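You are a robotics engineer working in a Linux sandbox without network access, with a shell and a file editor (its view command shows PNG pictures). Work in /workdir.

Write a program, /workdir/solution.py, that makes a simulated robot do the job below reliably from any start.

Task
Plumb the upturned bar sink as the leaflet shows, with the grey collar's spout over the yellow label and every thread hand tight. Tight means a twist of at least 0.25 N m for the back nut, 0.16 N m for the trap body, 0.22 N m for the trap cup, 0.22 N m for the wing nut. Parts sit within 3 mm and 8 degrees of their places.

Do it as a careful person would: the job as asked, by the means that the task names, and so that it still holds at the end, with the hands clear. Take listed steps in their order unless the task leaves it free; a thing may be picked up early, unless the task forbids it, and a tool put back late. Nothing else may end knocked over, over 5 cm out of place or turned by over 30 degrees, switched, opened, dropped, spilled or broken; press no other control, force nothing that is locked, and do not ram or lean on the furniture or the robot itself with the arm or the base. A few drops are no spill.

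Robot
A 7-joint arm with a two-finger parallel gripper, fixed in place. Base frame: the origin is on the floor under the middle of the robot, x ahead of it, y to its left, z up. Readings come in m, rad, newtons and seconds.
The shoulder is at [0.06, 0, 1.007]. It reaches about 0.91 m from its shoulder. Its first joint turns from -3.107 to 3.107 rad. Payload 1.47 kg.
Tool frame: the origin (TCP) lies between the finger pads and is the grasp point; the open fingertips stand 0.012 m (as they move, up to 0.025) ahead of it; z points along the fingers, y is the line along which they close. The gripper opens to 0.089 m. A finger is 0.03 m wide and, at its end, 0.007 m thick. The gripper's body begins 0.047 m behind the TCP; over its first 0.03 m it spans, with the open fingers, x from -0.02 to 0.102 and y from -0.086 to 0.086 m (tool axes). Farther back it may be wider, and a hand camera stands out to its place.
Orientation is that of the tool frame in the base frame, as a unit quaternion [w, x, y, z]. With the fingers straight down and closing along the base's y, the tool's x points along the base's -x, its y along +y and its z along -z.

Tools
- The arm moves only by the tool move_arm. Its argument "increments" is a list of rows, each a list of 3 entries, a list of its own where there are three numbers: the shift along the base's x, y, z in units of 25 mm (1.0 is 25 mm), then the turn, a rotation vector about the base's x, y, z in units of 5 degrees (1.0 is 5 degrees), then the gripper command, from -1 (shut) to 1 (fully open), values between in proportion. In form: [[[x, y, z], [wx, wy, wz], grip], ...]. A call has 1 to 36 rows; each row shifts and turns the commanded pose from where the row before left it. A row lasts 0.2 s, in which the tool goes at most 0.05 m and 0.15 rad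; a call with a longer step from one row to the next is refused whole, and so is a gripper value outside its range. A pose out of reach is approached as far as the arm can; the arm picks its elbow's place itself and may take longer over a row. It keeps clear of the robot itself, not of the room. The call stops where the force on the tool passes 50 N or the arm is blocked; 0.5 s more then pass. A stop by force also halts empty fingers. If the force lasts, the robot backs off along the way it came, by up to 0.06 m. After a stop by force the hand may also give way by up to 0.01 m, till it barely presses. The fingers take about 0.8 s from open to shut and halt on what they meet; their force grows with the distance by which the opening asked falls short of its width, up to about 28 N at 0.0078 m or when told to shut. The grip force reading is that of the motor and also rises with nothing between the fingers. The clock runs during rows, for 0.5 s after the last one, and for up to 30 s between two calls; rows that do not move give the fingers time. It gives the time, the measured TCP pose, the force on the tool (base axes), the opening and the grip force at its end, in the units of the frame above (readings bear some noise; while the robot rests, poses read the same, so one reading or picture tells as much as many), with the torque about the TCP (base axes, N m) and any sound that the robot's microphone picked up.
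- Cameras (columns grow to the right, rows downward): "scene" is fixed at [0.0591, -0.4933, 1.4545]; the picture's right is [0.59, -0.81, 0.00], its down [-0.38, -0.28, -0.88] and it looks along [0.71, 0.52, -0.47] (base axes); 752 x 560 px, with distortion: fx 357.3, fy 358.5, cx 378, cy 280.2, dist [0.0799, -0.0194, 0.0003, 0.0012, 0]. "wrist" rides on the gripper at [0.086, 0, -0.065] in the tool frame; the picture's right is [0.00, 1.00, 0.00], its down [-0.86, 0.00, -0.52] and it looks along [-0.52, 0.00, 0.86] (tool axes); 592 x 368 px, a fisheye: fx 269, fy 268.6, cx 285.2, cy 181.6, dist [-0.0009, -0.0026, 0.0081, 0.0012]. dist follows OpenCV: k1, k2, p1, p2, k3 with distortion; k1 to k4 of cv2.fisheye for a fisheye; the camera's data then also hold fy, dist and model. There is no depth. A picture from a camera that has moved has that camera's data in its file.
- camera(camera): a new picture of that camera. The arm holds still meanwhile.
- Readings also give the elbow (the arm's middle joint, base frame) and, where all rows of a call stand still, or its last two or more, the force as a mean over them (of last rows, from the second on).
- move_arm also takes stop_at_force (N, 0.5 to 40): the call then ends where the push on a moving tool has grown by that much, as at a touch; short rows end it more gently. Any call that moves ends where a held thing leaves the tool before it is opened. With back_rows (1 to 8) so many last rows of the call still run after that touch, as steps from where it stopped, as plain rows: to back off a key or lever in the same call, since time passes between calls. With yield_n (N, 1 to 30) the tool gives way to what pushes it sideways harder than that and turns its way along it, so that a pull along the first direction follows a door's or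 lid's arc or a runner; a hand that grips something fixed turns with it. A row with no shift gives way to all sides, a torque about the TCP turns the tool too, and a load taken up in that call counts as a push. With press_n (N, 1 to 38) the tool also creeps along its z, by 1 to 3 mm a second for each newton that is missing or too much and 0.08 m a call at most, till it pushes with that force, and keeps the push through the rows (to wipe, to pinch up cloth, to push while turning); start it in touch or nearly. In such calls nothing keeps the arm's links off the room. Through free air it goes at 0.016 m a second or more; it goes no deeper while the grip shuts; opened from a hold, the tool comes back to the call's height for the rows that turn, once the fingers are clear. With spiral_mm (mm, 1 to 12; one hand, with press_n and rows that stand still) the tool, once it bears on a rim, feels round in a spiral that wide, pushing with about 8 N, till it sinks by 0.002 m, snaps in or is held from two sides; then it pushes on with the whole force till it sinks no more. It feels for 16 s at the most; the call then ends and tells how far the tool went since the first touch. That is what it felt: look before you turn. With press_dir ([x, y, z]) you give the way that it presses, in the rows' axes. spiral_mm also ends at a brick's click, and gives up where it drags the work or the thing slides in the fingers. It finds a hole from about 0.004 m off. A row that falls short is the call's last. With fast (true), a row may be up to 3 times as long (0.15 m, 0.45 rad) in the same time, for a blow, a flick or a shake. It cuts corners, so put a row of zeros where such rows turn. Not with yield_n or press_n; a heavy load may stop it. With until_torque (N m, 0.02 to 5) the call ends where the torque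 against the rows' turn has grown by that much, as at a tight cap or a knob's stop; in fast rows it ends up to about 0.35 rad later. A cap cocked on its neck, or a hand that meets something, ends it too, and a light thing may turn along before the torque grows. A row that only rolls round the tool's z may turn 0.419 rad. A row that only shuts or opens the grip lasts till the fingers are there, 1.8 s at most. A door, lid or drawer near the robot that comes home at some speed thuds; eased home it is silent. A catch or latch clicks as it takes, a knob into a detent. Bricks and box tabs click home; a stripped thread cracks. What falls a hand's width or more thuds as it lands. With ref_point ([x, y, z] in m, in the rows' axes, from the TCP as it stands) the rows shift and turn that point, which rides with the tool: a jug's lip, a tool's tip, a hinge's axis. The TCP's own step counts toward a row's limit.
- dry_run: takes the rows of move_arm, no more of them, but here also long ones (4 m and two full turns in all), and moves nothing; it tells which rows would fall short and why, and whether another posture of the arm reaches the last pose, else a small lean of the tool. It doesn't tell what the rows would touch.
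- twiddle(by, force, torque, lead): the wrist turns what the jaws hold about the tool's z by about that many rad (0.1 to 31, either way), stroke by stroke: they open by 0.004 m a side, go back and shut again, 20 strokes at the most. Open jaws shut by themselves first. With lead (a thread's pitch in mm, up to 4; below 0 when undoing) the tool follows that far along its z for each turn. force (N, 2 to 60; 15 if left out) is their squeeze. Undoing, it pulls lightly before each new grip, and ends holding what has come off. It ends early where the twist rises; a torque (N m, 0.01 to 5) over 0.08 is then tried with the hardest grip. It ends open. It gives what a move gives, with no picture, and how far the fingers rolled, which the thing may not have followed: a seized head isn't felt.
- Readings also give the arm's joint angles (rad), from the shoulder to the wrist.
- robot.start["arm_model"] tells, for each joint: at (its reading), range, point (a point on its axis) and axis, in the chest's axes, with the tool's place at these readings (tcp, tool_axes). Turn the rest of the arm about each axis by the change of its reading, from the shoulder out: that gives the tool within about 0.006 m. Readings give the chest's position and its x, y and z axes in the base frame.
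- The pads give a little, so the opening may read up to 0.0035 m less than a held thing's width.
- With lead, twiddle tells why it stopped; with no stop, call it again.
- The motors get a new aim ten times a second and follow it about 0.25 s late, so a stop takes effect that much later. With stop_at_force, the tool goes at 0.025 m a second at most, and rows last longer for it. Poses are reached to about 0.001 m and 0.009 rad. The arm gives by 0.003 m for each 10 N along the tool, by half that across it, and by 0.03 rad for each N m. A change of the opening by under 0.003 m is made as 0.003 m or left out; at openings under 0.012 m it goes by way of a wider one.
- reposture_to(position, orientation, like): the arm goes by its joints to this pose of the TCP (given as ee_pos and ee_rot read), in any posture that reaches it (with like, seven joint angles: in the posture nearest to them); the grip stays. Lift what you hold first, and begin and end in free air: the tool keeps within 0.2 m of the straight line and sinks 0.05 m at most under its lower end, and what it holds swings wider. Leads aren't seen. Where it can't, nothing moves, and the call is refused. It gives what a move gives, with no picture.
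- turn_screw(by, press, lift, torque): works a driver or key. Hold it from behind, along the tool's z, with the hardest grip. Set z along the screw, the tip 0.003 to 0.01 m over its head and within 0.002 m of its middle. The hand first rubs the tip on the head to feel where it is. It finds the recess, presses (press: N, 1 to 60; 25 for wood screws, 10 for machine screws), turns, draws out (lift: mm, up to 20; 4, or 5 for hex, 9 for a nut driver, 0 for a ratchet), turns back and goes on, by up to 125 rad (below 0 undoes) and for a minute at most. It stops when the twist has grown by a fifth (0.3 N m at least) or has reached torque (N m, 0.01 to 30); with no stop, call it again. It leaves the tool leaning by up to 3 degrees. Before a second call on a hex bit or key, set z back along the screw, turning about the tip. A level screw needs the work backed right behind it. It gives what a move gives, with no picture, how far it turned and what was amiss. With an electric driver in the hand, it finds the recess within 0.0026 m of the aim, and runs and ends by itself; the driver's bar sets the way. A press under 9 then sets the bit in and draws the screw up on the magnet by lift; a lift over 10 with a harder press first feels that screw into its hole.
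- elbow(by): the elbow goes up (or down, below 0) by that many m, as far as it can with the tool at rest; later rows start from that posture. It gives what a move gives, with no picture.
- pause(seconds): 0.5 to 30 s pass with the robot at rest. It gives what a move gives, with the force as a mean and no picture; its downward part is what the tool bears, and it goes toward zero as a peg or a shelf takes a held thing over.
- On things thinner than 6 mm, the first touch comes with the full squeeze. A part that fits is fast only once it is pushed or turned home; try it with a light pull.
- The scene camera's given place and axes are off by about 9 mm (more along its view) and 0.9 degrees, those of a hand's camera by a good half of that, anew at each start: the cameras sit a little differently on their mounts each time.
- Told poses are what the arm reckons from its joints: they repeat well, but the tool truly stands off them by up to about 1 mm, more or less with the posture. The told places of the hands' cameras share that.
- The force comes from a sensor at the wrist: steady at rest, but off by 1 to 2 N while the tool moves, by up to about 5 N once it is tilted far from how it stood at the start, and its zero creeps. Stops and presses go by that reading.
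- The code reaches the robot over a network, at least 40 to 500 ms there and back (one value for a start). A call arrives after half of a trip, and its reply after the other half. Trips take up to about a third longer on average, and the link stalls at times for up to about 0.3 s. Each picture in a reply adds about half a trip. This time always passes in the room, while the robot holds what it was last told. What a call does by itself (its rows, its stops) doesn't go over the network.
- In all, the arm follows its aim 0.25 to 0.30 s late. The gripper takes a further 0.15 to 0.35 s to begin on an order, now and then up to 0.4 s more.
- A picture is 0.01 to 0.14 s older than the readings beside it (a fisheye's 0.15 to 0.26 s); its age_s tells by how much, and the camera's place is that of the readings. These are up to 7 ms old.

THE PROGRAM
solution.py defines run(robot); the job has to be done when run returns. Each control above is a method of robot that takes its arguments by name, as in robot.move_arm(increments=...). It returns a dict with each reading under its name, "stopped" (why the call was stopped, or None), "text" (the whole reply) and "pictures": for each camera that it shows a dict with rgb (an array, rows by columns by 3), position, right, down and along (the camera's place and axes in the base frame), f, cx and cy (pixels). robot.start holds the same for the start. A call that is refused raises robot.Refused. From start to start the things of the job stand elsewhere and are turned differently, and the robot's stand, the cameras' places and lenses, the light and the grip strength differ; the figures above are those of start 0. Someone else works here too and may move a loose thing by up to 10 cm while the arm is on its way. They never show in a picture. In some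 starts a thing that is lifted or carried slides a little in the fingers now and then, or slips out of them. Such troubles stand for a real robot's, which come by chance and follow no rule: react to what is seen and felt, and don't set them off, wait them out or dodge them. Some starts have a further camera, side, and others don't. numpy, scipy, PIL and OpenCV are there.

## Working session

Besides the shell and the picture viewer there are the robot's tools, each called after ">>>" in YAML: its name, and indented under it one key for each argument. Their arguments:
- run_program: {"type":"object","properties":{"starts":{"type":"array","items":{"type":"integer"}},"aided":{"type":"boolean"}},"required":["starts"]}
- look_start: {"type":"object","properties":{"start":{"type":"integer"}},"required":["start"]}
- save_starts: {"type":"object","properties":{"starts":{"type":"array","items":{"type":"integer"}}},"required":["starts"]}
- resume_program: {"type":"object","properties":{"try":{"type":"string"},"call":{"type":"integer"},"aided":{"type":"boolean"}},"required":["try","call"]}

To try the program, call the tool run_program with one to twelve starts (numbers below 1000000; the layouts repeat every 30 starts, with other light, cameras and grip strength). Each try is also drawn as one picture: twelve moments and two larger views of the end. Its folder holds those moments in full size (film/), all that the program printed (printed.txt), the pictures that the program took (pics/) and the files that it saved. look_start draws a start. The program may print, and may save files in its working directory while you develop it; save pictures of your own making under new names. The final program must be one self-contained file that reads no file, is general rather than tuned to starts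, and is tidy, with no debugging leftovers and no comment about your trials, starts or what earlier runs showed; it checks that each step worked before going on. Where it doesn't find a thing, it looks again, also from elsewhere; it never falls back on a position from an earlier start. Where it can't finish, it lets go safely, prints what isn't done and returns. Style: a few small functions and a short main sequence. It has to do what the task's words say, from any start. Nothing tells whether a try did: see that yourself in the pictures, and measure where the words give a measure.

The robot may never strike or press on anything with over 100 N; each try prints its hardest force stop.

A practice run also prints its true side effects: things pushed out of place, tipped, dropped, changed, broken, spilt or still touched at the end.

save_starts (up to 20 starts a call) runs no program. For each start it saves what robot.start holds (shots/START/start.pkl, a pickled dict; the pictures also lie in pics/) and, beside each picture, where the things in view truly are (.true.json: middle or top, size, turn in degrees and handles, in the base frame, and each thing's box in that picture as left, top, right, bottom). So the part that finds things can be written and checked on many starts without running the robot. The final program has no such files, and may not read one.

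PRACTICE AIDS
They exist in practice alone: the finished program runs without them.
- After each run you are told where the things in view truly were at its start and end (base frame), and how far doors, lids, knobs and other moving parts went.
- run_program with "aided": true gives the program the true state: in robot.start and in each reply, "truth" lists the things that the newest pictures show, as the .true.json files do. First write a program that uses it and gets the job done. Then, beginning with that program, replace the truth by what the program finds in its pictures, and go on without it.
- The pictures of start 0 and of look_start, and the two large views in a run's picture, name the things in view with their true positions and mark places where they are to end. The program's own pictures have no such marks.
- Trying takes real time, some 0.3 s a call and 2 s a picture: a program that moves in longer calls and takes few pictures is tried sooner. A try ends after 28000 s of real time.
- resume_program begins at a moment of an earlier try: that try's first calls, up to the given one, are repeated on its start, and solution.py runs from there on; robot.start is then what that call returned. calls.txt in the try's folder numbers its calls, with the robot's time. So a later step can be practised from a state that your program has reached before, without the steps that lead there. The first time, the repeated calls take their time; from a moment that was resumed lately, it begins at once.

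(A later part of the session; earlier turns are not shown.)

```bash
cd /workdir && cat src/6_fit*
```

```text
# ---------------------------------------------------------------- fitting

ATTEMPTS = 15
FIRST_STROKE = 1.2      # turned under a light push, so that a thread catches
FORK = 0.013            # opening of the fingers astride the wing nut's wings
FORK_PLAY = 0.3         # by which the hand then leads the wings
HUB_SECTOR = 0.75       # a hand on the wing nut's hub clears the bowl within this turn from the sink's long axis
LAST_STRETCH = 2.4      # of a thread, in which the twist may rise
PUSHES = [(0, 22), (1.57, 25), (0.8, 30), (-0.8, 38)]      # turn of the hand, force


def facings(bench, step):
    """Yaws in which the hand may work at a step's place, the best first: at the tail, the way that a held part is going."""
    sink = bench.poses[SINK]
    if step.part is WING_NUT:
        return heading(sink) + FIRST_STROKE - HUB_SECTOR + np.array([0, np.pi])
    if step.post:
        return heading(sink) + np.array([0, -0.1, 0.1, -0.2, 0.2, -0.3, 0.3, -0.45, 0.45])
    way = (sink - bench.arm.aim)[:3, 3] * bool(bench.held)
    yaws = bench.arm.bearing(sink[:3, 3]) + np.array([0, 0.6, -0.6, 1.2, -1.2, 1.8, -1.8])
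    return sorted(yaws, key=lambda yaw: -way @ frame((), yaw)[:3, 0])


def roomiest(bench, step, tools, width, turns=(0,)):
    """Of some poses, the first that the arm reaches with room for the hand and for some turns of the wrist, or None."""
    arm, but = bench.arm, () if step.post else (SINK,)
    tools = [tool for tool in tools if arm.reaches(tool) and max(abs(arm.posture(tool)[6] + turns)) < WRIST_LIMIT + 0.05]
    rooms = [min(bench.clearance(arm.balls(tool, width) + (0, 0, 0.005, 0), but), 0.006) for tool in tools]
    return tools[np.argmax(rooms)] if tools and max(rooms) > -0.002 else None


def approach(bench, step, hold, spare=0.0):
    """The tool pose at which the held part comes to rest on its place with some turn of the wrist to spare, or None."""
    foot = bench.post(step, step.rests)
    if step.yaw is None:
        tools = [hold.tool(foot, yaw) for yaw in facings(bench, step)]
    else:
        tools = [frame(foot, heading(bench.poses[SINK]) + step.yaw) @ inv(hold.inside)]
    return roomiest(bench, step, tools, hold.opening, (-spare, FIRST_STROKE * bool(step.turn) + spare))


def sight_post(bench, step, tool, mouth):
    """Come to over a tool pose at a step's place and follow the sink by a mouth there. Gives the picture."""
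    if step.post and not bench.held:
        bring(bench, raised(tool, bench.cruise(0) - tool[2, 3]))
        bench.track_sink(bench.look(), mouth)
        bench.arm.move(tool)
    else:
        back = 0 if step.post else 0.068 if step.part is BODY and bench.held else 0.05     # to see past what is held
        bring(bench, tool @ frame((-back, 0, 0)))
    view = bench.look()
    bench.track_sink(view, mouth)
    return view


def line_up(bench, step):
    """Carry the held part to just over its place. Gives the pose at which it will rest."""
    arm, hold = bench.arm, bench.held
    goal = approach(bench, step, hold)
    if goal is None:
        raise Trouble("the hand finds no room at its place")
    check_hold(bench, sight_post(bench, step, raised(goal, step.rim - step.rests + 0.045), step.mouth))
    if step.yaw is None:
        goal = hold.tool(bench.post(step, step.rests), heading(goal))
    else:
        goal = frame(bench.post(step, step.rests), heading(bench.poses[SINK]) + step.yaw) @ inv(hold.inside)
    if step.part.soft:
        goal = hooked(goal, hold)
    arm.move(raised(goal, step.rim - step.rests + 0.025), step=0.015)
    above = raised(goal, step.rim - step.rests + 0.007 + 0.005 * step.part.soft)
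    arm.move(above, step=0.01, stop_at_force=5)
    arm.settle(above, hold.inside[:3, 3])
    return goal


def lower(bench, step, goal):
    """Let a rigid part down over its post, feeling for the way if it catches."""
    arm, hold = bench.arm, bench.held

    def high():
        return (arm.pose @ hold.inside)[2, 3] > step.rests + 0.002

    arm.feel(goal, step=0.002)
    if high():
        arm.send((0, 0, 0), (0, 0, 0), 8, press_n=4)
    if high() and (arm.pose @ hold.inside)[2, 3] > step.rim - 0.004:
        arm.send((0, 0, 0), (0, 0, 0), 3, press_n=8, spiral_mm=3)
    if high():
        arm.feel(raised(arm.pose, goal[2, 3] - arm.pose[2, 3] - 0.003), 10, step=0.002)
    if high():
        raise Trouble("it does not go down over its place")
    felt = (arm.pose @ hold.inside)[:2, 3] - bench.post(step, 0)[:2]
    bench.poses[SINK] = frame(felt) @ bench.poses[SINK]


def hooked(tool, hold):
    """The tool pose that slants a ring about its middle, its free side lower than the fingertips and a little beyond the post."""
    side, middle = np.sign(hold.inside[1, 3]), frame(hold.inside[:3, 3])
    slant = np.interp(tip(hold.width) - middle[2, 3], (0.002, 0.005), (0.17, 0.25))
    return tool @ middle @ frame((0, 0.002 * side, 0), 0, 0, slant * side) @ inv(middle)


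def hook_on(bench, step, goal):
    """Lower a slanted rubber ring till the finger in it is on the rim, draw its free side against the post and let go.
    Gives the direction of the side that was held."""
    arm, hold = bench.arm, bench.held
    back = unit((goal[:3, 3] - carry(goal, hold.inside[:3, 3] * (0, 1, 0))) * (1, 1, 0))
    arm.feel(raised(goal, -0.005), 3, step=0.002)
    note("hook", step.part, arm.pose @ hold.inside, tips=1000 * (carry(arm.pose, (0, 0, tip(hold.width)))[2] - step.rim), past=1000 * (tip(hold.width) - hold.inside[2, 3]))
    if carry(arm.pose, (0, 0, tip(hold.width)))[2] > step.rim + 0.0065:
        raise Trouble("it does not go over its post")
    arm.go(frame(0.003 * back) @ raised(goal, (arm.pose - goal)[2, 3]), step=0.001)
    arm.feel(raised(arm.aim, -0.003), 3, step=0.002)
    let_go(bench)
    return back


def level_ring(bench, step, high_side):
    """Stroke the high side of a hooked ring outwards and down off the rim with a fingertip."""
    arm = bench.arm
    end = hand(bench.post(step, step.rim - 0.004 + tip(step.push)), heading(arm.aim))
    start = frame(-0.005 * high_side) @ raised(end, 0.013)
    arm.move(raised(arm.aim, 0.015))
    arm.move(raised(start, 0.005), step.push, still=2)
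    arm.settle(raised(start, 0.005), (0, 0, 0))
    if not arm.feel(start, 12):
        arm.feel(end, 12, step=0.0015)
    note("push", BOWL, arm.pose, over=1000 * (arm.pose - end)[2, 3])
    arm.go(raised(end, 0.02), step=0.015)


def put_on(bench, step):
    """Bring a step's part onto its post, start its thread if it has one, and let go."""
    arm = bench.arm
    fetch(bench, step)
    goal = line_up(bench, step)
    if step.part.soft:
        level_ring(bench, step, hook_on(bench, step, goal))
        return
    lower(bench, step, goal)
    if step.turn:
        foot = carry(arm.pose, bench.held.inside[:3, 3]) - arm.pose[:3, 3]
        arm.roll(FIRST_STROKE, 0.12, press_n=4, until_torque=0.15, ref_point=foot.tolist())
    bench.turned = FIRST_STROKE
    let_go(bench)


def foot_height(bench, step):
    """How far down its thread a part has come."""
    return step.rests + (step.seat - step.rests) * min(bench.turned / step.turn, 1) if step.turn else step.seat


def look_again(bench, step):
    """Follow the sink with the part on its post. Gives the picture."""
    arm, part, foot = bench.arm, step.part, foot_height(bench, step)
    top = max(step.rim + 0.005, foot + part.height)
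    tool = roomiest(bench, step, [hand(bench.post(step, top + 0.065), yaw) for yaw in facings(bench, step)], arm.width)
    if tool is None:
        raise Trouble("the hand finds no room at its place")
    mouth = step.mouth if part.crown is None else placed(part.crown, frame((0, 0, foot - TABLE)))
    return sight_post(bench, step, tool, mouth)


def aim_spout(bench, step):
    """Feel that the collar is on its seat, and turn it till its spout is seen over the label."""
    arm, part, yaw = bench.arm, step.part, heading(bench.poses[SINK]) + step.yaw
    seated, opening = frame(bench.post(step, step.seat), yaw), part.width + 0.015
    place = carry(seated, (0, 0, part.tips + tip(part.width)))
    grip = roomiest(bench, step, [hand(place, yaw + turn) for turn in (0, 0.25, -0.25, 0.5, -0.5)], opening, (-0.25, 0.25))
    if grip is None:
        raise Trouble("the hand finds no room at its place")
    for attempt in range(6):
        arm.travel(raised(grip, 0.08), bench.cruise(), opening)
        pose, share = trace(bench.look(), part.outline, seated, 0.003, np.arange(-0.5, 0.5, 0.03))
        off = np.clip(wrap(heading(pose) - yaw), -0.25, 0.25)
        note("spout", part, pose, share=share, off=np.degrees(off))
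        if attempt and share >= 0.25 and abs(off) < 0.045:
            return
        if not attempt:
            grip = hand(place, heading(grip) + off)
        if share < 0.25 or arm.feel(grip) or not arm.clamp(part.width):
            raise Trouble("it is not on its seat")
        arm.roll(off, 0.05)
        arm.grip(opening)
        grip = hand(place, heading(arm.pose))
    raise Trouble("its spout does not come over the label")


def push_home(bench, step):
    """Push a part down with the fingertips until it is felt on its seat, harder and from other sides if it sticks."""
    arm, part, facing = bench.arm, step.part, heading(bench.arm.aim)
    top = step.seat + part.height
    for turn, force in PUSHES:
        sides = [hand(bench.post(step, top + tip(step.push)), facing + turn * part.soft - flip) for flip in (0, np.pi)]
        goal = roomiest(bench, step, sorted(sides, key=lambda side: abs(wrap(heading(side) - facing))), step.push)
        if goal is None:
            continue
        clear = raised(goal, max(step.rim - top, 0) + 0.015)
        arm.roll(arm.posture(goal)[6] - arm.joints[6])
        arm.move(clear, step.push, still=2)
        arm.settle(clear, (0, 0, 0))
        arm.feel(raised(goal, -0.0004 * force - 0.002), force)
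        over = arm.pose[2, 3] - tip(arm.opening) - top
        note("push", part, arm.pose, over=1000 * over)
        if arm.go(clear, step.push + 0.012, step=0.015):
            arm.move(clear, step=0.015)
        if abs(over) < 0.0022:
            return
        if over < 0:
            raise Trouble("it is not on its post")
    raise Trouble("it does not go down to its seat")


def stroke(bench, step, zero, length):
    """Turn on by a length or to the wrist's limit: briskly up to the thread's last stretch, then slowly, and in small
    steps once the twist rises. Tells whether the thread is tight."""
    arm, end, opening = bench.arm, bench.turned + length, bench.arm.opening
    lead, small_steps = (step.rests - step.seat) / step.turn, 0
    free_run = min(step.turn - LAST_STRETCH - bench.turned, length, WRIST_LIMIT - arm.joints[6])
    if free_run > 0.2:
        bench.turned += arm.roll(free_run, 0.25, lead, until_torque=0.15)
    for _ in range(90):
        room = min(end - bench.turned, WRIST_LIMIT - arm.joints[6])
        slipped, tight = arm.opening < opening - 0.006, arm.twist - zero >= step.twist
        if slipped or tight or room < 0.05:
            return tight and not slipped
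        small_steps = 9 if arm.stopped or arm.twist - zero > 0.09 else small_steps - 1
        if small_steps > 0:
            bench.turned += arm.roll(0.02, still=2)
        else:
            bench.turned += arm.roll(min(room, 2.3), 0.065, lead, until_torque=0.08)
    return False


def round_strokes(bench, step):
    """Turn the open hand back, grip a round part and turn it on, again and again. Tells each time whether it is tight."""
    arm, part = bench.arm, step.part
    arm.grip(part.width + 0.013)
    while True:
        arm.roll(-WRIST_LIMIT - arm.joints[6])
        goal = hand(bench.post(step, foot_height(bench, step) + part.tips + tip(part.width)), heading(arm.aim))
        arm.move(raised(goal, max((arm.aim - goal)[2, 3], 0)))
        arm.move(goal, stop_at_force=6)
        arm.settle(goal, (0, 0, 0))
        zero = arm.twist
        if not arm.clamp(part.width):
            raise Trouble("it is not on its place")
        tight = stroke(bench, step, zero, 2 * WRIST_LIMIT)
        note("stroke", step.part, arm.pose, turned=bench.turned, twist=arm.twist - zero)
        arm.grip(part.width + 0.013)
        yield tight


def find_wings(bench, step, view):
    """The yaw of the wing nut on its stud."""
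    part = step.part
    seen = trace(view, part.outline, frame(bench.post(step, foot_height(bench, step))), 0.003, part.yaws(0.1))[0]
    note("wings", part, seen)
    if likeness([view], bench.white_point, part.colour, placed(circle(0.0067, 0.011), seen)[None, :, :3]).mean() < 0.1:
        raise Trouble("it is not on its post")
    return heading(seen)


def go_astride(bench, step, yaws, opening, tips):
    """Lift the fingers over the wing nut, turn back and let their tips down to a height in the first of some yaws in
    which they pass its wings. Gives the twist that the free hand reads."""
    arm, foot = bench.arm, foot_height(bench, step)
    high, low = (bench.post(step, foot + z + tip(opening)) for z in (0.0255, tips))
    arm.move(raised(arm.aim, max(high[2] - arm.aim[2, 3], 0)))
    start = (arm.joints[6] + wrap(heading(arm.pose) - yaws[0]) + WRIST_LIMIT) % np.pi - WRIST_LIMIT
    arm.roll(start - arm.joints[6])
    for yaw in heading(arm.aim) + np.subtract(yaws, yaws[0]):
        arm.move(hand(high, yaw), opening, still=2, stop_at_force=8)
        zero = arm.twist
        if not arm.feel(hand(low, yaw)) or arm.pose[2, 3] < low[2] + 0.002:
            return zero
    raise Trouble("the fingers do not go astride its wings")


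def wing_strokes(bench, step, wings):
    """Spin the wing nut, whose wings lie along some yaw, with the fingertips loosely astride them; in the last stretch,
    grip its hub wherever the bowl leaves room. Tells after each stroke whether it is tight."""
    arm, part = bench.arm, step.part
    entry, opening = heading(bench.poses[SINK]) + HUB_SECTOR, part.width + 0.007
    while True:
        free_run = max(step.turn - LAST_STRETCH - bench.turned, 0)
        room = (wings - FORK_PLAY - entry + 2 * HUB_SECTOR) % np.pi
        if free_run or not 0.2 < room < 2 * HUB_SECTOR + 0.1:
            zero = go_astride(bench, step, wings - np.array([0, 0.3, 0.6, -0.3, -0.6]), FORK, 0.0125)
            least = free_run + FORK_PLAY
            tight = stroke(bench, step, zero, least + (heading(arm.pose) - least - entry) % np.pi)
            note("stroke", step.part, arm.pose, turned=bench.turned, twist=arm.twist - zero)
            bench.turned += arm.roll(-FORK_PLAY)
            wings = heading(arm.pose)
        else:
            zero = go_astride(bench, step, [wings - FORK_PLAY], opening, part.tips)
            if not arm.clamp(part.width):
                raise Trouble("it is not on its post")
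            seating = arm.roll(room, 0.13, until_torque=0.15)
            bench.turned += seating
            tight = stroke(bench, step, zero, room - seating)
            note("stroke", step.part, arm.pose, turned=bench.turned, twist=arm.twist - zero, hub=wrap(2 * (heading(arm.pose) - entry + HUB_SECTOR)) / 2)
            arm.grip(opening)
            wings = heading(arm.pose) + FORK_PLAY
        yield tight


def tighten(bench, step, view):
    """Screw a part down stroke by stroke until the wrist feels the twist asked."""
    strokes = wing_strokes(bench, step, find_wings(bench, step, view)) if step.part is WING_NUT else round_strokes(bench, step)
    limit, tight = max(bench.turned, step.turn) + 10, False
    for tight in islice(strokes, 25):
        if tight or bench.turned > limit:
            break
    if not tight or bench.turned < 0.75 * step.turn:
        raise Trouble("its thread does not run to a tight seat")


def finish(bench, step):
    """Bring a part that is on its post to its seat."""
    bench.top = max(bench.top, step.rests + step.part.height)
    view = look_again(bench, step)
    if step.part is COLLAR:
        aim_spout(bench, step)
    if step.push:
        push_home(bench, step)
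    if step.turn:
        tighten(bench, step, view)


def free_hand(bench):
    arm = bench.arm
    arm.aim = arm.pose
    if bench.held and arm.holds:
        set_aside(bench)
    elif arm.holds:
        arm.grip(arm.opening + 0.012)
    bench.held = None


def fit(bench, step):
    """Do a step. After any trouble, look at the whole table again. A part that was let go on its post is twice taken
    to be there, and so is one that lies nowhere else."""
    bench.turned, bench.in_vain, bench.missed, bench.before, bench.after, on_post = 0.0, [], [], [], [], 0
    for attempt in range(ATTEMPTS):
        try:
            if attempt or not bench.form(step.part):
                free_hand(bench)
                bench.survey((0, 0.12, -0.12)[attempt % 3], step.part if attempt and not bench.form(step.part) else None)
            if not on_post and (bench.form(step.part) or seek(bench, step)):
                put_on(bench, step)
                on_post = 2
            finish(bench, step)
        except Exception as trouble:        # besides a Trouble: a refused call, or a fit that fails on a poor picture
            print(f"{step.part.name}: {trouble}")
            on_post = max(on_post - 1, 0)
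        else:
            bench.loose.remove(step.part)
            bench.stack.append((step.plan, step.seat + step.part.height))
            note("fitted", step.part, None)
            return True
    return False


def withdraw(bench):
    """Put down whatever is still held, and lift the hand clear."""
    arm = bench.arm
    try:
        free_hand(bench)
    except (Trouble, arm.robot.Refused):
        arm.feel(raised(arm.pose, TABLE - arm.pose[2, 3]), 3, step=0.02)
        arm.grip(arm.opening + 0.012)
    for pose in arm.way_up(arm.pose, bench.cruise(0.06)):
        arm.go(pose)


def run(robot):
    bench, to_do = Bench(Arm(robot)), list(STEPS)
    while to_do and fit(bench, to_do[0]):
        to_do.pop(0)
    withdraw(bench)
    print(f"Not done: {', '.join(step.part.name for step in to_do)}" if to_do else "All parts are fitted.")
```

```bash
cd /workdir && cp solution.py /tmp/final_082.py && cp -r src /tmp/src_082; ls runs | grep ^081; cat dev/lg.py; cat dev/drops7.py; for s in 514 516 518; do echo == $s; grep -nE "DROP|drop|survey wing|locate wing|rake|wing nut:" runs/081_start$s/log.txt | tail -40 | cut -c1-220; done
```

```text
081_start513
081_start514
081_start515
081_start516
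081_start517
081_start518
# compact view of a log: lg.py run from to [grep-out regex]
import sys,re
run,a,b=sys.argv[1],int(sys.argv[2]),int(sys.argv[3]); skip=sys.argv[4] if len(sys.argv)>4 else None
n=0
for l in open(f'/workdir/runs/{run}/log.txt'):
    m=re.match(r'(\d+) ',l)
    if m: n=int(m.group(1))
    if a<=n<=b and not(skip and re.search(skip,l)):
        l=re.sub(r'^(\d+) [\d.]+ ',r'\1 ',l); l=l.replace(' mov','').replace(', ',' ').replace('stopped in row','row').replace('; the commanded pose is now the measured one','')
        l=re.sub(r'the force on the tool changed.*','force',l); l=re.sub(r'the torque.*','torque',l); l=re.sub(r'(?<![\d])0\.(\d)',r'.\1',l)
        print(l.rstrip()[:190])

_line_up=line_up; _dropped=[]; _rng=np.random.default_rng()
del STEPS[3:]
ATTEMPTS=25
def line_up(bench,step):
    hold=bench.held; arm=bench.arm
    if _dropped.count(hold.part.name)<{'blue washer':0,'clamp disc':0,'wing nut':5}[hold.part.name]:
        _dropped.append(hold.part.name)
        for _ in range(200):
            p=carry(bench.poses[SINK],(_rng.uniform(0.11,0.185),_rng.uniform(-0.11,0.11),_rng.uniform(0.05,0.11)))
            tool=hold.tool(p,heading(bench.poses[SINK])+_rng.uniform(-1,1))
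            if arm.reaches(tool) and bench.clearance(np.vstack([arm.balls(tool,hold.opening+0.004),hold.corners(tool)]))>0.004:
                bring(bench,tool)
                w=arm.width; arm.grip(hold.opening+0.004); arm.go(raised(arm.aim,0.04)); arm.grip(w)
                raise Trouble(f'INJECTED DROP at {np.round(carry(inv(bench.poses[SINK]),p),3)}')
    return _line_up(bench,step)

def print(*a,**k):
    import builtins
    if 'file' in k: builtins.print(*a,**k)
    elif 'INJECTED' in a[0]: _w('@@ |'); _T['bench'].missed.clear(); _T['bench'].in_vain.clear()
    else: _w('@@',*a)
== 514
487:## rake wing nut  at [0.4817 0.1168 0.744 ] yaw 0.0 ERR [ 0.7 -1.2  0. ] 56.0 tilt 0
498:@@ wing nut: it is not on its post
529:## survey wing nut score=0.09 form=0 at [0.4816 0.117  0.744 ] yaw 126.1 ERR [ 0.6 -1.   0. ] -177.9 tilt 0
533:## locate wing nut score=0.13 share=0.27 slant=0.0 form=0 all=[[0.13, 0.27], [0.07, 0.23], [0.07, 0.32], [0.07, 0.29]] at [0.4932 0.1042 0.744 ] yaw 146.1 ERR [ 12.2 -13.8   0. ] -157.9 tilt 0
534:## rake wing nut  at [0.4816 0.117  0.744 ] yaw 0.0 ERR [ 0.6 -1.   0. ] 56.0 tilt 0
545:@@ wing nut: it is not on its post
576:## survey wing nut score=0.1 form=1 at [0.5177 0.2761 0.84  ] yaw 166.2 ERR [ 36.7 158.1  96. ] -137.8 tilt 0
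586:@@ wing nut: it is not on its post
617:## survey wing nut score=0.1 form=1 at [0.4968 0.3089 0.84  ] yaw -16.2 ERR [ 15.8 190.9  96. ] 39.8 tilt 0
627:@@ wing nut: it is not on its post
658:## survey wing nut score=0.08 form=1 at [0.5207 0.276  0.84  ] yaw 166.2 ERR [ 39.7 158.   96. ] -137.8 tilt 0
668:@@ wing nut: it is not on its post
699:## survey wing nut score=0.11 form=1 at [0.5177 0.3091 0.84  ] yaw -165.2 ERR [ 36.7 191.1  96. ] -109.2 tilt 0
709:@@ wing nut: it is not on its post
740:## survey wing nut score=0.09 form=1 at [0.4967 0.3089 0.84  ] yaw -16.2 ERR [ 15.7 190.9  96. ] 39.8 tilt 0
750:@@ wing nut: it is not on its post
781:## survey wing nut score=0.08 form=1 at [0.5208 0.2759 0.84  ] yaw 166.2 ERR [ 39.8 157.9  96. ] -137.8 tilt 0
791:@@ wing nut: it is not on its post
822:## survey wing nut score=0.11 form=1 at [0.5177 0.2761 0.84  ] yaw 166.2 ERR [ 36.7 158.1  96. ] -137.8 tilt 0
832:@@ wing nut: it is not on its post
863:## survey wing nut score=0.1 form=1 at [0.4967 0.309  0.84  ] yaw -16.2 ERR [ 15.7 191.   96. ] 39.8 tilt 0
873:@@ wing nut: it is not on its post
904:## survey wing nut score=0.08 form=1 at [0.5208 0.2759 0.84  ] yaw 166.2 ERR [ 39.8 157.9  96. ] -137.8 tilt 0
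914:@@ wing nut: it is not on its post
945:## survey wing nut score=0.12 form=1 at [0.5176 0.309  0.84  ] yaw -165.2 ERR [ 36.6 191.   96. ] -109.2 tilt 0
955:@@ wing nut: it is not on its post
986:## survey wing nut score=0.1 form=1 at [0.4967 0.309  0.84  ] yaw -16.2 ERR [ 15.7 191.   96. ] 39.8 tilt 0
996:@@ wing nut: it is not on its post
1027:## survey wing nut score=0.08 form=1 at [0.5207 0.2759 0.84  ] yaw 166.2 ERR [ 39.7 157.9  96. ] -137.8 tilt 0
1037:@@ wing nut: it is not on its post
1068:## survey wing nut score=0.12 form=1 at [0.5176 0.3091 0.84  ] yaw -165.2 ERR [ 36.6 191.1  96. ] -109.2 tilt 0
1078:@@ wing nut: it is not on its post
1109:## survey wing nut score=0.1 form=1 at [0.4967 0.309  0.84  ] yaw -16.2 ERR [ 15.7 191.   96. ] 39.8 tilt 0
1119:@@ wing nut: it is not on its post
1150:## survey wing nut score=0.08 form=1 at [0.5206 0.2761 0.84  ] yaw 166.2 ERR [ 39.6 158.1  96. ] -137.8 tilt 0
1160:@@ wing nut: it is not on its post
1191:## survey wing nut score=0.12 form=1 at [0.5177 0.309  0.84  ] yaw -165.2 ERR [ 36.7 191.   96. ] -109.2 tilt 0
1201:@@ wing nut: it is not on its post
1232:## survey wing nut score=0.1 form=1 at [0.4967 0.309  0.84  ] yaw -16.2 ERR [ 15.7 191.   96. ] 39.8 tilt 0
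1242:@@ wing nut: it is not on its post
== 516
590:@@ wing nut: it is not on its post
622:## survey wing nut score=0.08 form=1 at [ 0.6131 -0.0372  0.84  ] yaw 17.2 ERR [  -1.9 -193.2   86. ] 87.2 tilt 90
633:@@ wing nut: it is not on its post
665:## survey wing nut score=0.09 form=1 at [ 0.6369 -0.0011  0.84  ] yaw -170.9 ERR [  21.9 -157.1   86. ] -100.9 tilt 90
676:@@ wing nut: it is not on its post
708:## survey wing nut score=0.14 form=1 at [ 0.622 -0.07   0.744] yaw -44.9 ERR [   7. -226.  -10.] 25.1 tilt 90
719:@@ wing nut: it is not on its post
751:## survey wing nut score=0.08 form=1 at [ 0.6489 -0.0251  0.84  ] yaw 85.9 ERR [  33.9 -181.1   86. ] 155.9 tilt 90
762:@@ wing nut: it is not on its post
794:## survey wing nut score=0.08 form=1 at [ 0.618 -0.098  0.74 ] yaw 137.5 ERR [   3. -254.  -14.] -152.5 tilt 90
805:@@ wing nut: it is not on its post
837:## survey wing nut score=0.14 form=1 at [ 0.622 -0.073  0.744] yaw 45.8 ERR [   7. -229.  -10.] 115.8 tilt 90
848:@@ wing nut: it is not on its post
880:## survey wing nut score=0.08 form=1 at [ 0.6129 -0.0372  0.84  ] yaw 17.2 ERR [  -2.1 -193.2   86. ] 87.2 tilt 90
891:@@ wing nut: it is not on its post
923:## survey wing nut score=0.08 form=1 at [ 0.6369 -0.001   0.84  ] yaw -170.9 ERR [  21.9 -157.    86. ] -100.9 tilt 90
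934:@@ wing nut: it is not on its post
966:## survey wing nut score=0.14 form=1 at [ 0.622  -0.0731  0.744 ] yaw 45.8 ERR [   7.  -229.1  -10. ] 115.8 tilt 90
977:@@ wing nut: it is not on its post
1009:## survey wing nut score=0.08 form=0 at [0.613  0.1548 0.744 ] yaw 91.7 ERR [ -2.   -1.2 -10. ] 161.7 tilt 90
1014:## locate wing nut score=0.42 share=0.37 slant=0.0 form=0 all=[[0.42, 0.37], [0.3, 0.43], [0.3, 0.34], [0.3, 0.26]] at [0.6074 0.186  0.744 ] yaw 140.5 ERR [ -7.6  30.  -10. ] -149.5 tilt 90
1021:## locate wing nut score=0.18 share=0.47 slant=0.0 form=3 all=[[0.16, 0.41], [0.18, 0.38], [0.18, 0.32], [0.18, 0.47]] at [0.6179 0.1484 0.744 ] yaw 19.3 ERR [  2.9  -7.6 -10. ] 89.3 tilt 90
1022:## rake wing nut  at [0.613  0.1548 0.744 ] yaw 0.0 ERR [ -2.   -1.2 -10. ] 70.0 tilt 90
1035:@@ wing nut: it is not on its post
1067:## survey wing nut score=0.08 form=1 at [ 0.618 -0.098  0.74 ] yaw 137.5 ERR [   3. -254.  -14.] -152.5 tilt 90
1078:@@ wing nut: it is not on its post
1110:## survey wing nut score=0.12 form=1 at [ 0.622  -0.0731  0.744 ] yaw 45.8 ERR [   7.  -229.1  -10. ] 115.8 tilt 90
1121:@@ wing nut: it is not on its post
1153:## survey wing nut score=0.1 form=1 at [ 0.624 -0.098  0.74 ] yaw 45.8 ERR [   9. -254.  -14.] 115.8 tilt 90
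1164:@@ wing nut: it is not on its post
1196:## survey wing nut score=0.08 form=1 at [ 0.618 -0.098  0.74 ] yaw 137.5 ERR [   3. -254.  -14.] -152.5 tilt 90
1207:@@ wing nut: it is not on its post
1239:## survey wing nut score=0.13 form=1 at [ 0.622  -0.0731  0.744 ] yaw 45.8 ERR [   7.  -229.1  -10. ] 115.8 tilt 90
1250:@@ wing nut: it is not on its post
1282:## survey wing nut score=0.1 form=1 at [ 0.624 -0.098  0.74 ] yaw 45.8 ERR [   9. -254.  -14.] 115.8 tilt 90
1293:@@ wing nut: it is not on its post
1325:## survey wing nut score=0.08 form=1 at [ 0.618 -0.098  0.74 ] yaw 137.5 ERR [   3. -254.  -14.] -152.5 tilt 90
1336:@@ wing nut: it is not on its post
1368:## survey wing nut score=0.12 form=1 at [ 0.6221 -0.0731  0.744 ] yaw 45.8 ERR [   7.1 -229.1  -10. ] 115.8 tilt 90
1379:@@ wing nut: it is not on its post
== 518
715:## survey wing nut score=0.12 form=1 at [ 0.4251 -0.004   0.84  ] yaw 97.4 ERR [70.1 54.  97. ] 127.4 tilt 90
720:## locate wing nut score=0.0 share=0.38 slant=0.0 form=3 all=[[0.0, 0.35], [0.0, 0.29], [0.0, 0.21], [0.0, 0.38]] at [ 0.4328 -0.0346  0.84  ] yaw -6.7 ERR [77.8 23.4 97. ] 23.3 tilt 90
721:## rake wing nut  at [ 0.4251 -0.004   0.84  ] yaw 0.0 ERR [70.1 54.  97. ] 30.0 tilt 90
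722:531 917.1 seek>rake>travel mov [0.4236, 0.004, 0.9716] y1.70 t20 j-1.32 F[0.2, 0.0, -0.2] T-0.03 o0.0556 g0.0 
723:532 921.1 seek>rake>travel rep [0.385, -0.004, 0.9714] y-1.57 t0 j1.55 F[0.1, 0.3, -0.1] T-0.01 o0.0556 g0.1 
724:533 922.5 seek>rake>travel mov [0.385, -0.0034, 0.9507] y-1.57 t0 j1.55 F[0.2, 0.2, -0.1] T-0.01 o0.0 g18.4 
725:534 928.5 seek>rake>feel mov [0.3845, -0.004, 0.8698] y-1.57 t0 j1.54 F[0.3, 0.0, 0.0] T-0.02 o0.0 g18.1 
726:535 933.9 seek>rake>feel mov [0.4546, -0.0031, 0.8698] y-1.57 t0 j1.55 F[0.0, 0.1, 0.0] T-0.02 o0.0 g17.5 
727:536 934.7 seek>rake mov [0.4472, -0.0038, 0.8791] y-1.57 t0 j1.55 F[0.2, 0.3, -0.3] T-0.01 o0.0 g17.6 
738:@@ wing nut: it is not on its post
769:## survey wing nut score=0.13 form=1 at [0.542  0.1101 0.84  ] yaw 171.9 ERR [187.  168.1  97. ] -158.1 tilt 90
779:@@ wing nut: it is not on its post
810:## survey wing nut score=0.1 form=1 at [0.5512 0.0589 0.84  ] yaw 5.7 ERR [196.2 116.9  97. ] 35.7 tilt 90
820:@@ wing nut: it is not on its post
851:## survey wing nut score=0.09 form=1 at [0.5629 0.0767 0.84  ] yaw 108.9 ERR [207.9 134.7  97. ] 138.9 tilt 90
861:@@ wing nut: it is not on its post
892:## survey wing nut score=0.12 form=1 at [0.5422 0.1099 0.84  ] yaw 171.9 ERR [187.2 167.9  97. ] -158.1 tilt 90
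902:@@ wing nut: it is not on its post
933:## survey wing nut score=0.1 form=1 at [0.5511 0.0589 0.84  ] yaw 5.7 ERR [196.1 116.9  97. ] 35.7 tilt 90
943:@@ wing nut: it is not on its post
974:## survey wing nut score=0.09 form=1 at [0.5635 0.0773 0.84  ] yaw 114.6 ERR [208.5 135.3  97. ] 144.6 tilt 90
984:@@ wing nut: it is not on its post
1015:## survey wing nut score=0.13 form=1 at [0.5417 0.1101 0.84  ] yaw 171.9 ERR [186.7 168.1  97. ] -158.1 tilt 90
1025:@@ wing nut: it is not on its post
1056:## survey wing nut score=0.1 form=1 at [0.5513 0.0589 0.84  ] yaw 5.7 ERR [196.3 116.9  97. ] 35.7 tilt 90
1066:@@ wing nut: it is not on its post
1097:## survey wing nut score=0.08 form=1 at [0.5511 0.0589 0.84  ] yaw 5.7 ERR [196.1 116.9  97. ] 35.7 tilt 90
1107:@@ wing nut: it is not on its post
1138:## survey wing nut score=0.12 form=1 at [0.542  0.1098 0.84  ] yaw 171.9 ERR [187.  167.8  97. ] -158.1 tilt 90
1148:@@ wing nut: it is not on its post
1179:## survey wing nut score=0.1 form=1 at [0.5513 0.059  0.84  ] yaw 5.7 ERR [196.3 117.   97. ] 35.7 tilt 90
1189:@@ wing nut: it is not on its post
1220:## survey wing nut score=0.09 form=1 at [0.5633 0.0773 0.84  ] yaw 114.6 ERR [208.3 135.3  97. ] 144.6 tilt 90
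1230:@@ wing nut: it is not on its post
1261:## survey wing nut score=0.12 form=1 at [0.542  0.1097 0.84  ] yaw 171.9 ERR [187.  167.7  97. ] -158.1 tilt 90
1271:@@ wing nut: it is not on its post
1302:## survey wing nut score=0.1 form=1 at [0.5513 0.0587 0.84  ] yaw 5.7 ERR [196.3 116.7  97. ] 35.7 tilt 90
1312:@@ wing nut: it is not on its post
1343:## survey wing nut score=0.09 form=1 at [0.5629 0.0768 0.84  ] yaw 108.9 ERR [207.9 134.8  97. ] 138.9 tilt 90
1353:@@ wing nut: it is not on its post
```

```bash
cd /workdir && for s in 514 518; do echo == $s; grep -nE "^@@|survey wing|locate wing|rake wing" runs/081_start$s/log.txt | head -48 | cut -c1-220; done; ls runs/081_start514 runs/081_start514/film | head -30; ls runs/081_start514/pics | wc -l
```

```text
== 514
52:## survey wing nut score=0.49 form=0 at [ 0.588 -0.071  0.74 ] yaw 114.6 ERR [ 2. -1.  0.] -0.4 tilt 0
167:## locate wing nut score=0.65 share=0.65 slant=0.0 form=0 all=[[0.65, 0.65], [0.38, 0.4], [0.38, 0.33], [0.38, 0.3]] at [ 0.5862 -0.0706  0.74  ] yaw 114.9 ERR [ 0.2 -0.6  0. ] -0.1 tilt 0
197:## locate wing nut score=0.59 share=0.62 slant=0.0 form=0 all=[[0.59, 0.62], [0.43, 0.3], [0.43, 0.32], [0.43, 0.3]] at [ 0.6012 -0.1507  0.74  ] yaw 105.5 ERR [ 0.2 -0.7  0. ] -179.5 tilt 0
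219:@@ |
250:## survey wing nut score=0.33 form=0 at [0.4816 0.1168 0.744 ] yaw 120.3 ERR [ 0.6 -1.2  0. ] 176.3 tilt 0
254:## locate wing nut score=0.3 share=0.35 slant=0.0 form=0 all=[[0.3, 0.35], [0.2, 0.34], [0.2, 0.38], [0.2, 0.33]] at [0.4794 0.1134 0.744 ] yaw 140.9 ERR [-1.6 -4.6  0. ] -163.1 tilt 0
259:## locate wing nut score=0.61 share=0.72 slant=0.0 form=0 all=[[0.61, 0.72], [0.37, 0.35], [0.37, 0.38], [0.37, 0.38]] at [0.4801 0.1171 0.744 ] yaw 127.3 ERR [-0.9 -0.9  0. ] -176.7 tilt 0
264:## locate wing nut score=0.13 share=0.35 slant=0.0 form=0 all=[[0.13, 0.35], [0.08, 0.34], [0.08, 0.26], [0.08, 0.32]] at [0.4937 0.1051 0.744 ] yaw 146.3 ERR [ 12.7 -12.9   0. ] -157.7 tilt 0
265:@@ wing nut: it is not where it was seen
296:## survey wing nut score=0.27 form=0 at [0.4815 0.117  0.744 ] yaw 126.1 ERR [ 0.5 -1.   0. ] -177.9 tilt 0
300:## locate wing nut score=0.13 share=0.31 slant=0.0 form=0 all=[[0.13, 0.31], [0.07, 0.28], [0.07, 0.25], [0.07, 0.31]] at [0.4949 0.1042 0.744 ] yaw 145.6 ERR [ 13.9 -13.8   0. ] -158.4 tilt 0
301:## survey wing nut score=0.16 form=0 at [0.4815 0.117  0.744 ] yaw 126.1 ERR [ 0.5 -1.   0. ] -177.9 tilt 0
306:## locate wing nut score=0.13 share=0.26 slant=0.0 form=0 all=[[0.13, 0.26], [0.07, 0.24], [0.07, 0.28], [0.07, 0.26]] at [0.4935 0.1041 0.744 ] yaw 146.8 ERR [ 12.5 -13.9   0. ] -157.2 tilt 0
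307:## rake wing nut  at [0.4815 0.117  0.744 ] yaw 0.0 ERR [ 0.5 -1.   0. ] 56.0 tilt 0
318:@@ wing nut: it is not on its post
349:## survey wing nut score=0.18 form=1 at [0.474 0.349 0.74 ] yaw -119.4 ERR [ -7. 231.  -4.] -63.4 tilt 0
350:## survey wing nut score=0.11 form=1 at [0.474 0.349 0.74 ] yaw -119.4 ERR [ -7. 231.  -4.] -63.4 tilt 0
351:## rake wing nut  at [0.474 0.349 0.74 ] yaw 0.0 ERR [ -7. 231.  -4.] 56.0 tilt 0
369:@@ wing nut: it is not on its post
400:## survey wing nut score=0.12 form=1 at [0.5207 0.2758 0.84  ] yaw 171.9 ERR [ 39.7 157.8  96. ] -132.1 tilt 0
410:@@ wing nut: it is not on its post
441:## survey wing nut score=0.1 form=1 at [0.5207 0.2761 0.84  ] yaw 171.9 ERR [ 39.7 158.1  96. ] -132.1 tilt 0
451:@@ wing nut: it is not on its post
482:## survey wing nut score=0.11 form=0 at [0.4817 0.1168 0.744 ] yaw 126.1 ERR [ 0.7 -1.2  0. ] -177.9 tilt 0
486:## locate wing nut score=0.13 share=0.28 slant=0.0 form=0 all=[[0.13, 0.28], [0.07, 0.27], [0.07, 0.26], [0.07, 0.3]] at [0.492  0.1038 0.744 ] yaw 141.0 ERR [ 11.  -14.2   0. ] -163.0 tilt 0
487:## rake wing nut  at [0.4817 0.1168 0.744 ] yaw 0.0 ERR [ 0.7 -1.2  0. ] 56.0 tilt 0
498:@@ wing nut: it is not on its post
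529:## survey wing nut score=0.09 form=0 at [0.4816 0.117  0.744 ] yaw 126.1 ERR [ 0.6 -1.   0. ] -177.9 tilt 0
533:## locate wing nut score=0.13 share=0.27 slant=0.0 form=0 all=[[0.13, 0.27], [0.07, 0.23], [0.07, 0.32], [0.07, 0.29]] at [0.4932 0.1042 0.744 ] yaw 146.1 ERR [ 12.2 -13.8   0. ] -157.9 tilt 0
534:## rake wing nut  at [0.4816 0.117  0.744 ] yaw 0.0 ERR [ 0.6 -1.   0. ] 56.0 tilt 0
545:@@ wing nut: it is not on its post
576:## survey wing nut score=0.1 form=1 at [0.5177 0.2761 0.84  ] yaw 166.2 ERR [ 36.7 158.1  96. ] -137.8 tilt 0
586:@@ wing nut: it is not on its post
617:## survey wing nut score=0.1 form=1 at [0.4968 0.3089 0.84  ] yaw -16.2 ERR [ 15.8 190.9  96. ] 39.8 tilt 0
627:@@ wing nut: it is not on its post
658:## survey wing nut score=0.08 form=1 at [0.5207 0.276  0.84  ] yaw 166.2 ERR [ 39.7 158.   96. ] -137.8 tilt 0
668:@@ wing nut: it is not on its post
699:## survey wing nut score=0.11 form=1 at [0.5177 0.3091 0.84  ] yaw -165.2 ERR [ 36.7 191.1  96. ] -109.2 tilt 0
709:@@ wing nut: it is not on its post
740:## survey wing nut score=0.09 form=1 at [0.4967 0.3089 0.84  ] yaw -16.2 ERR [ 15.7 190.9  96. ] 39.8 tilt 0
750:@@ wing nut: it is not on its post
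781:## survey wing nut score=0.08 form=1 at [0.5208 0.2759 0.84  ] yaw 166.2 ERR [ 39.8 157.9  96. ] -137.8 tilt 0
791:@@ wing nut: it is not on its post
822:## survey wing nut score=0.11 form=1 at [0.5177 0.2761 0.84  ] yaw 166.2 ERR [ 36.7 158.1  96. ] -137.8 tilt 0
832:@@ wing nut: it is not on its post
863:## survey wing nut score=0.1 form=1 at [0.4967 0.309  0.84  ] yaw -16.2 ERR [ 15.7 191.   96. ] 39.8 tilt 0
873:@@ wing nut: it is not on its post
904:## survey wing nut score=0.08 form=1 at [0.5208 0.2759 0.84  ] yaw 166.2 ERR [ 39.8 157.9  96. ] -137.8 tilt 0
== 518
51:## survey wing nut score=0.53 form=0 at [ 0.534 -0.287  0.74 ] yaw 143.2 ERR [-1.  1.  0.] -2.8 tilt 0
170:## locate wing nut score=0.59 share=0.7 slant=0.0 form=0 all=[[0.59, 0.7], [0.42, 0.29], [0.42, 0.26], [0.42, 0.36]] at [ 0.5354 -0.2876  0.74  ] yaw 142.3 ERR [0.4 0.4 0. ] -3.7 tilt 0
190:@@ |
221:## survey wing nut score=0.34 form=1 at [ 0.383  -0.0281  0.744 ] yaw -170.9 ERR [2.  1.9 1. ] 97.1 tilt 90
225:## locate wing nut score=0.68 share=0.68 slant=0.0 form=2 all=[[0.47, 0.3], [0.68, 0.53], [0.68, 0.68], [0.68, 0.51]] at [ 0.3819 -0.0302  0.744 ] yaw -175.3 ERR [ 0.9 -0.2  1. ] 92.7 tilt 90
230:## locate wing nut score=0.58 share=0.61 slant=0.0 form=2 all=[[0.57, 0.33], [0.58, 0.46], [0.58, 0.61], [0.58, 0.57]] at [ 0.3816 -0.0298  0.744 ] yaw -177.4 ERR [0.6 0.2 1. ] 90.6 tilt 90
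235:## locate wing nut score=0.59 share=0.64 slant=0.0 form=2 all=[[0.56, 0.42], [0.59, 0.42], [0.59, 0.64], [0.59, 0.58]] at [ 0.3814 -0.0284  0.744 ] yaw -178.5 ERR [0.4 1.6 1. ] 89.5 tilt 90
271:## locate wing nut score=0.67 share=0.75 slant=0.0 form=2 all=[[0.44, 0.21], [0.67, 0.45], [0.67, 0.75], [0.67, 0.46]] at [ 0.5387 -0.299   0.74  ] yaw -0.3 ERR [-0.3  0.   1. ] 93.7 tilt 90
292:@@ wing nut: it slipped out of the fingers
323:## survey wing nut score=0.57 form=1 at [ 0.498 -0.311  0.74 ] yaw -176.7 ERR [ 3. -1.  2.] -88.7 tilt 128
327:## locate wing nut score=0.56 share=0.7 slant=0.0 form=1 all=[[0.42, 0.25], [0.56, 0.7], [0.56, 0.34], [0.56, 0.34]] at [ 0.4952 -0.3103  0.74  ] yaw -178.8 ERR [ 0.2 -0.3  2. ] -90.8 tilt 128
332:## locate wing nut score=0.58 share=0.67 slant=0.0 form=1 all=[[0.42, 0.24], [0.58, 0.67], [0.58, 0.44], [0.58, 0.36]] at [ 0.4951 -0.3103  0.74  ] yaw -179.4 ERR [ 0.1 -0.3  2. ] -91.4 tilt 128
345:@@ wing nut: a move was stopped (the held thing left the tool; the commanded pose is now the measured one)
376:## survey wing nut score=0.48 form=0 at [ 0.528 -0.308  0.74 ] yaw 11.5 ERR [ 2. -0.  0.] -178.5 tilt 0
380:## locate wing nut score=0.6 share=0.71 slant=0.0 form=0 all=[[0.6, 0.71], [0.42, 0.32], [0.42, 0.34], [0.42, 0.34]] at [ 0.5269 -0.3081  0.74  ] yaw 11.2 ERR [ 0.9 -0.1  0. ] -178.8 tilt 0
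385:## locate wing nut score=0.57 share=0.73 slant=0.0 form=0 all=[[0.57, 0.73], [0.42, 0.35], [0.42, 0.32], [0.42, 0.27]] at [ 0.5267 -0.3077  0.74  ] yaw 12.0 ERR [0.7 0.3 0. ] -178.0 tilt 0
406:@@ |
437:## survey wing nut score=0.47 form=1 at [0.3137 0.131  0.744 ] yaw -136.5 ERR [0.7 1.  0. ] -91.5 tilt 0
441:## locate wing nut score=0.46 share=0.73 slant=0.0 form=0 all=[[0.46, 0.73], [0.61, 0.43], [0.61, 0.26], [0.61, 0.43]] at [0.3125 0.1301 0.744 ] yaw 141.4 ERR [-0.5  0.1  0. ] -173.6 tilt 0
446:## locate wing nut score=0.55 share=0.62 slant=0.0 form=0 all=[[0.55, 0.62], [0.39, 0.32], [0.39, 0.33], [0.39, 0.47]] at [0.3117 0.1308 0.744 ] yaw 134.9 ERR [-1.3  0.8  0. ] 179.9 tilt 0
451:## locate wing nut score=0.6 share=0.61 slant=0.0 form=0 all=[[0.6, 0.61], [0.43, 0.37], [0.43, 0.32], [0.43, 0.41]] at [0.3113 0.1302 0.744 ] yaw 135.1 ERR [-1.7  0.2  0. ] -179.9 tilt 0
473:@@ |
504:## survey wing nut score=0.53 form=1 at [ 0.341  -0.0551  0.744 ] yaw -142.3 ERR [0.  2.9 1. ] -100.3 tilt 90
510:## survey wing nut score=0.32 form=1 at [ 0.341  -0.0551  0.744 ] yaw -142.3 ERR [0.  2.9 1. ] -100.3 tilt 90
515:## rake wing nut  at [ 0.341  -0.0551  0.744 ] yaw 0.0 ERR [0.  2.9 1. ] 42.0 tilt 90
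531:@@ wing nut: it is not on its post
562:## survey wing nut score=0.19 form=1 at [ 0.3469 -0.0579  0.744 ] yaw -142.3 ERR [1.9 0.1 1. ] -103.3 tilt 90
568:## rake wing nut  at [ 0.3469 -0.0579  0.744 ] yaw 0.0 ERR [1.9 0.1 1. ] 39.0 tilt 90
584:@@ wing nut: it is not on its post
615:## survey wing nut score=0.15 form=1 at [0.4189 0.0078 0.84  ] yaw 74.5 ERR [67.9 65.8 97. ] 108.5 tilt 90
625:@@ wing nut: it is not on its post
656:## survey wing nut score=0.11 form=1 at [ 0.353  -0.0582  0.744 ] yaw -136.5 ERR [ 2.  -0.2  1. ] -102.5 tilt 90
662:## rake wing nut  at [ 0.353  -0.0582  0.744 ] yaw 0.0 ERR [ 2.  -0.2  1. ] 34.0 tilt 90
678:@@ wing nut: it is not on its post
710:## survey wing nut score=0.19 form=1 at [ 0.4251 -0.004   0.84  ] yaw 97.4 ERR [70.1 54.  97. ] 127.4 tilt 90
714:## locate wing nut score=0.0 share=0.4 slant=0.0 form=3 all=[[0.0, 0.33], [0.0, 0.38], [0.0, 0.34], [0.0, 0.4]] at [ 0.4257 -0.0401  0.84  ] yaw -5.0 ERR [70.7 17.9 97. ] 25.0 tilt 90
715:## survey wing nut score=0.12 form=1 at [ 0.4251 -0.004   0.84  ] yaw 97.4 ERR [70.1 54.  97. ] 127.4 tilt 90
720:## locate wing nut score=0.0 share=0.38 slant=0.0 form=3 all=[[0.0, 0.35], [0.0, 0.29], [0.0, 0.21], [0.0, 0.38]] at [ 0.4328 -0.0346  0.84  ] yaw -6.7 ERR [77.8 23.4 97. ] 23.3 tilt 90
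721:## rake wing nut  at [ 0.4251 -0.004   0.84  ] yaw 0.0 ERR [70.1 54.  97. ] 30.0 tilt 90
738:@@ wing nut: it is not on its post
769:## survey wing nut score=0.13 form=1 at [0.542  0.1101 0.84  ] yaw 171.9 ERR [187.  168.1  97. ] -158.1 tilt 90
779:@@ wing nut: it is not on its post
810:## survey wing nut score=0.1 form=1 at [0.5512 0.0589 0.84  ] yaw 5.7 ERR [196.2 116.9  97. ] 35.7 tilt 90
820:@@ wing nut: it is not on its post
851:## survey wing nut score=0.09 form=1 at [0.5629 0.0767 0.84  ] yaw 108.9 ERR [207.9 134.7  97. ] 138.9 tilt 90
861:@@ wing nut: it is not on its post
892:## survey wing nut score=0.12 form=1 at [0.5422 0.1099 0.84  ] yaw 171.9 ERR [187.2 167.9  97. ] -158.1 tilt 90
902:@@ wing nut: it is not on its post
runs/081_start514:
calls.txt
film
film.png
log.txt
meta.pkl
pics
printed.txt
solution.py

runs/081_start514/film:
00_0s.png
01_49s.png
02_94s.png
03_150s.png
04_238s.png
05_372s.png
06_517s.png
07_736s.png
08_936s.png
09_1161s.png
10_1370s.png
11_1650s.png
512
```

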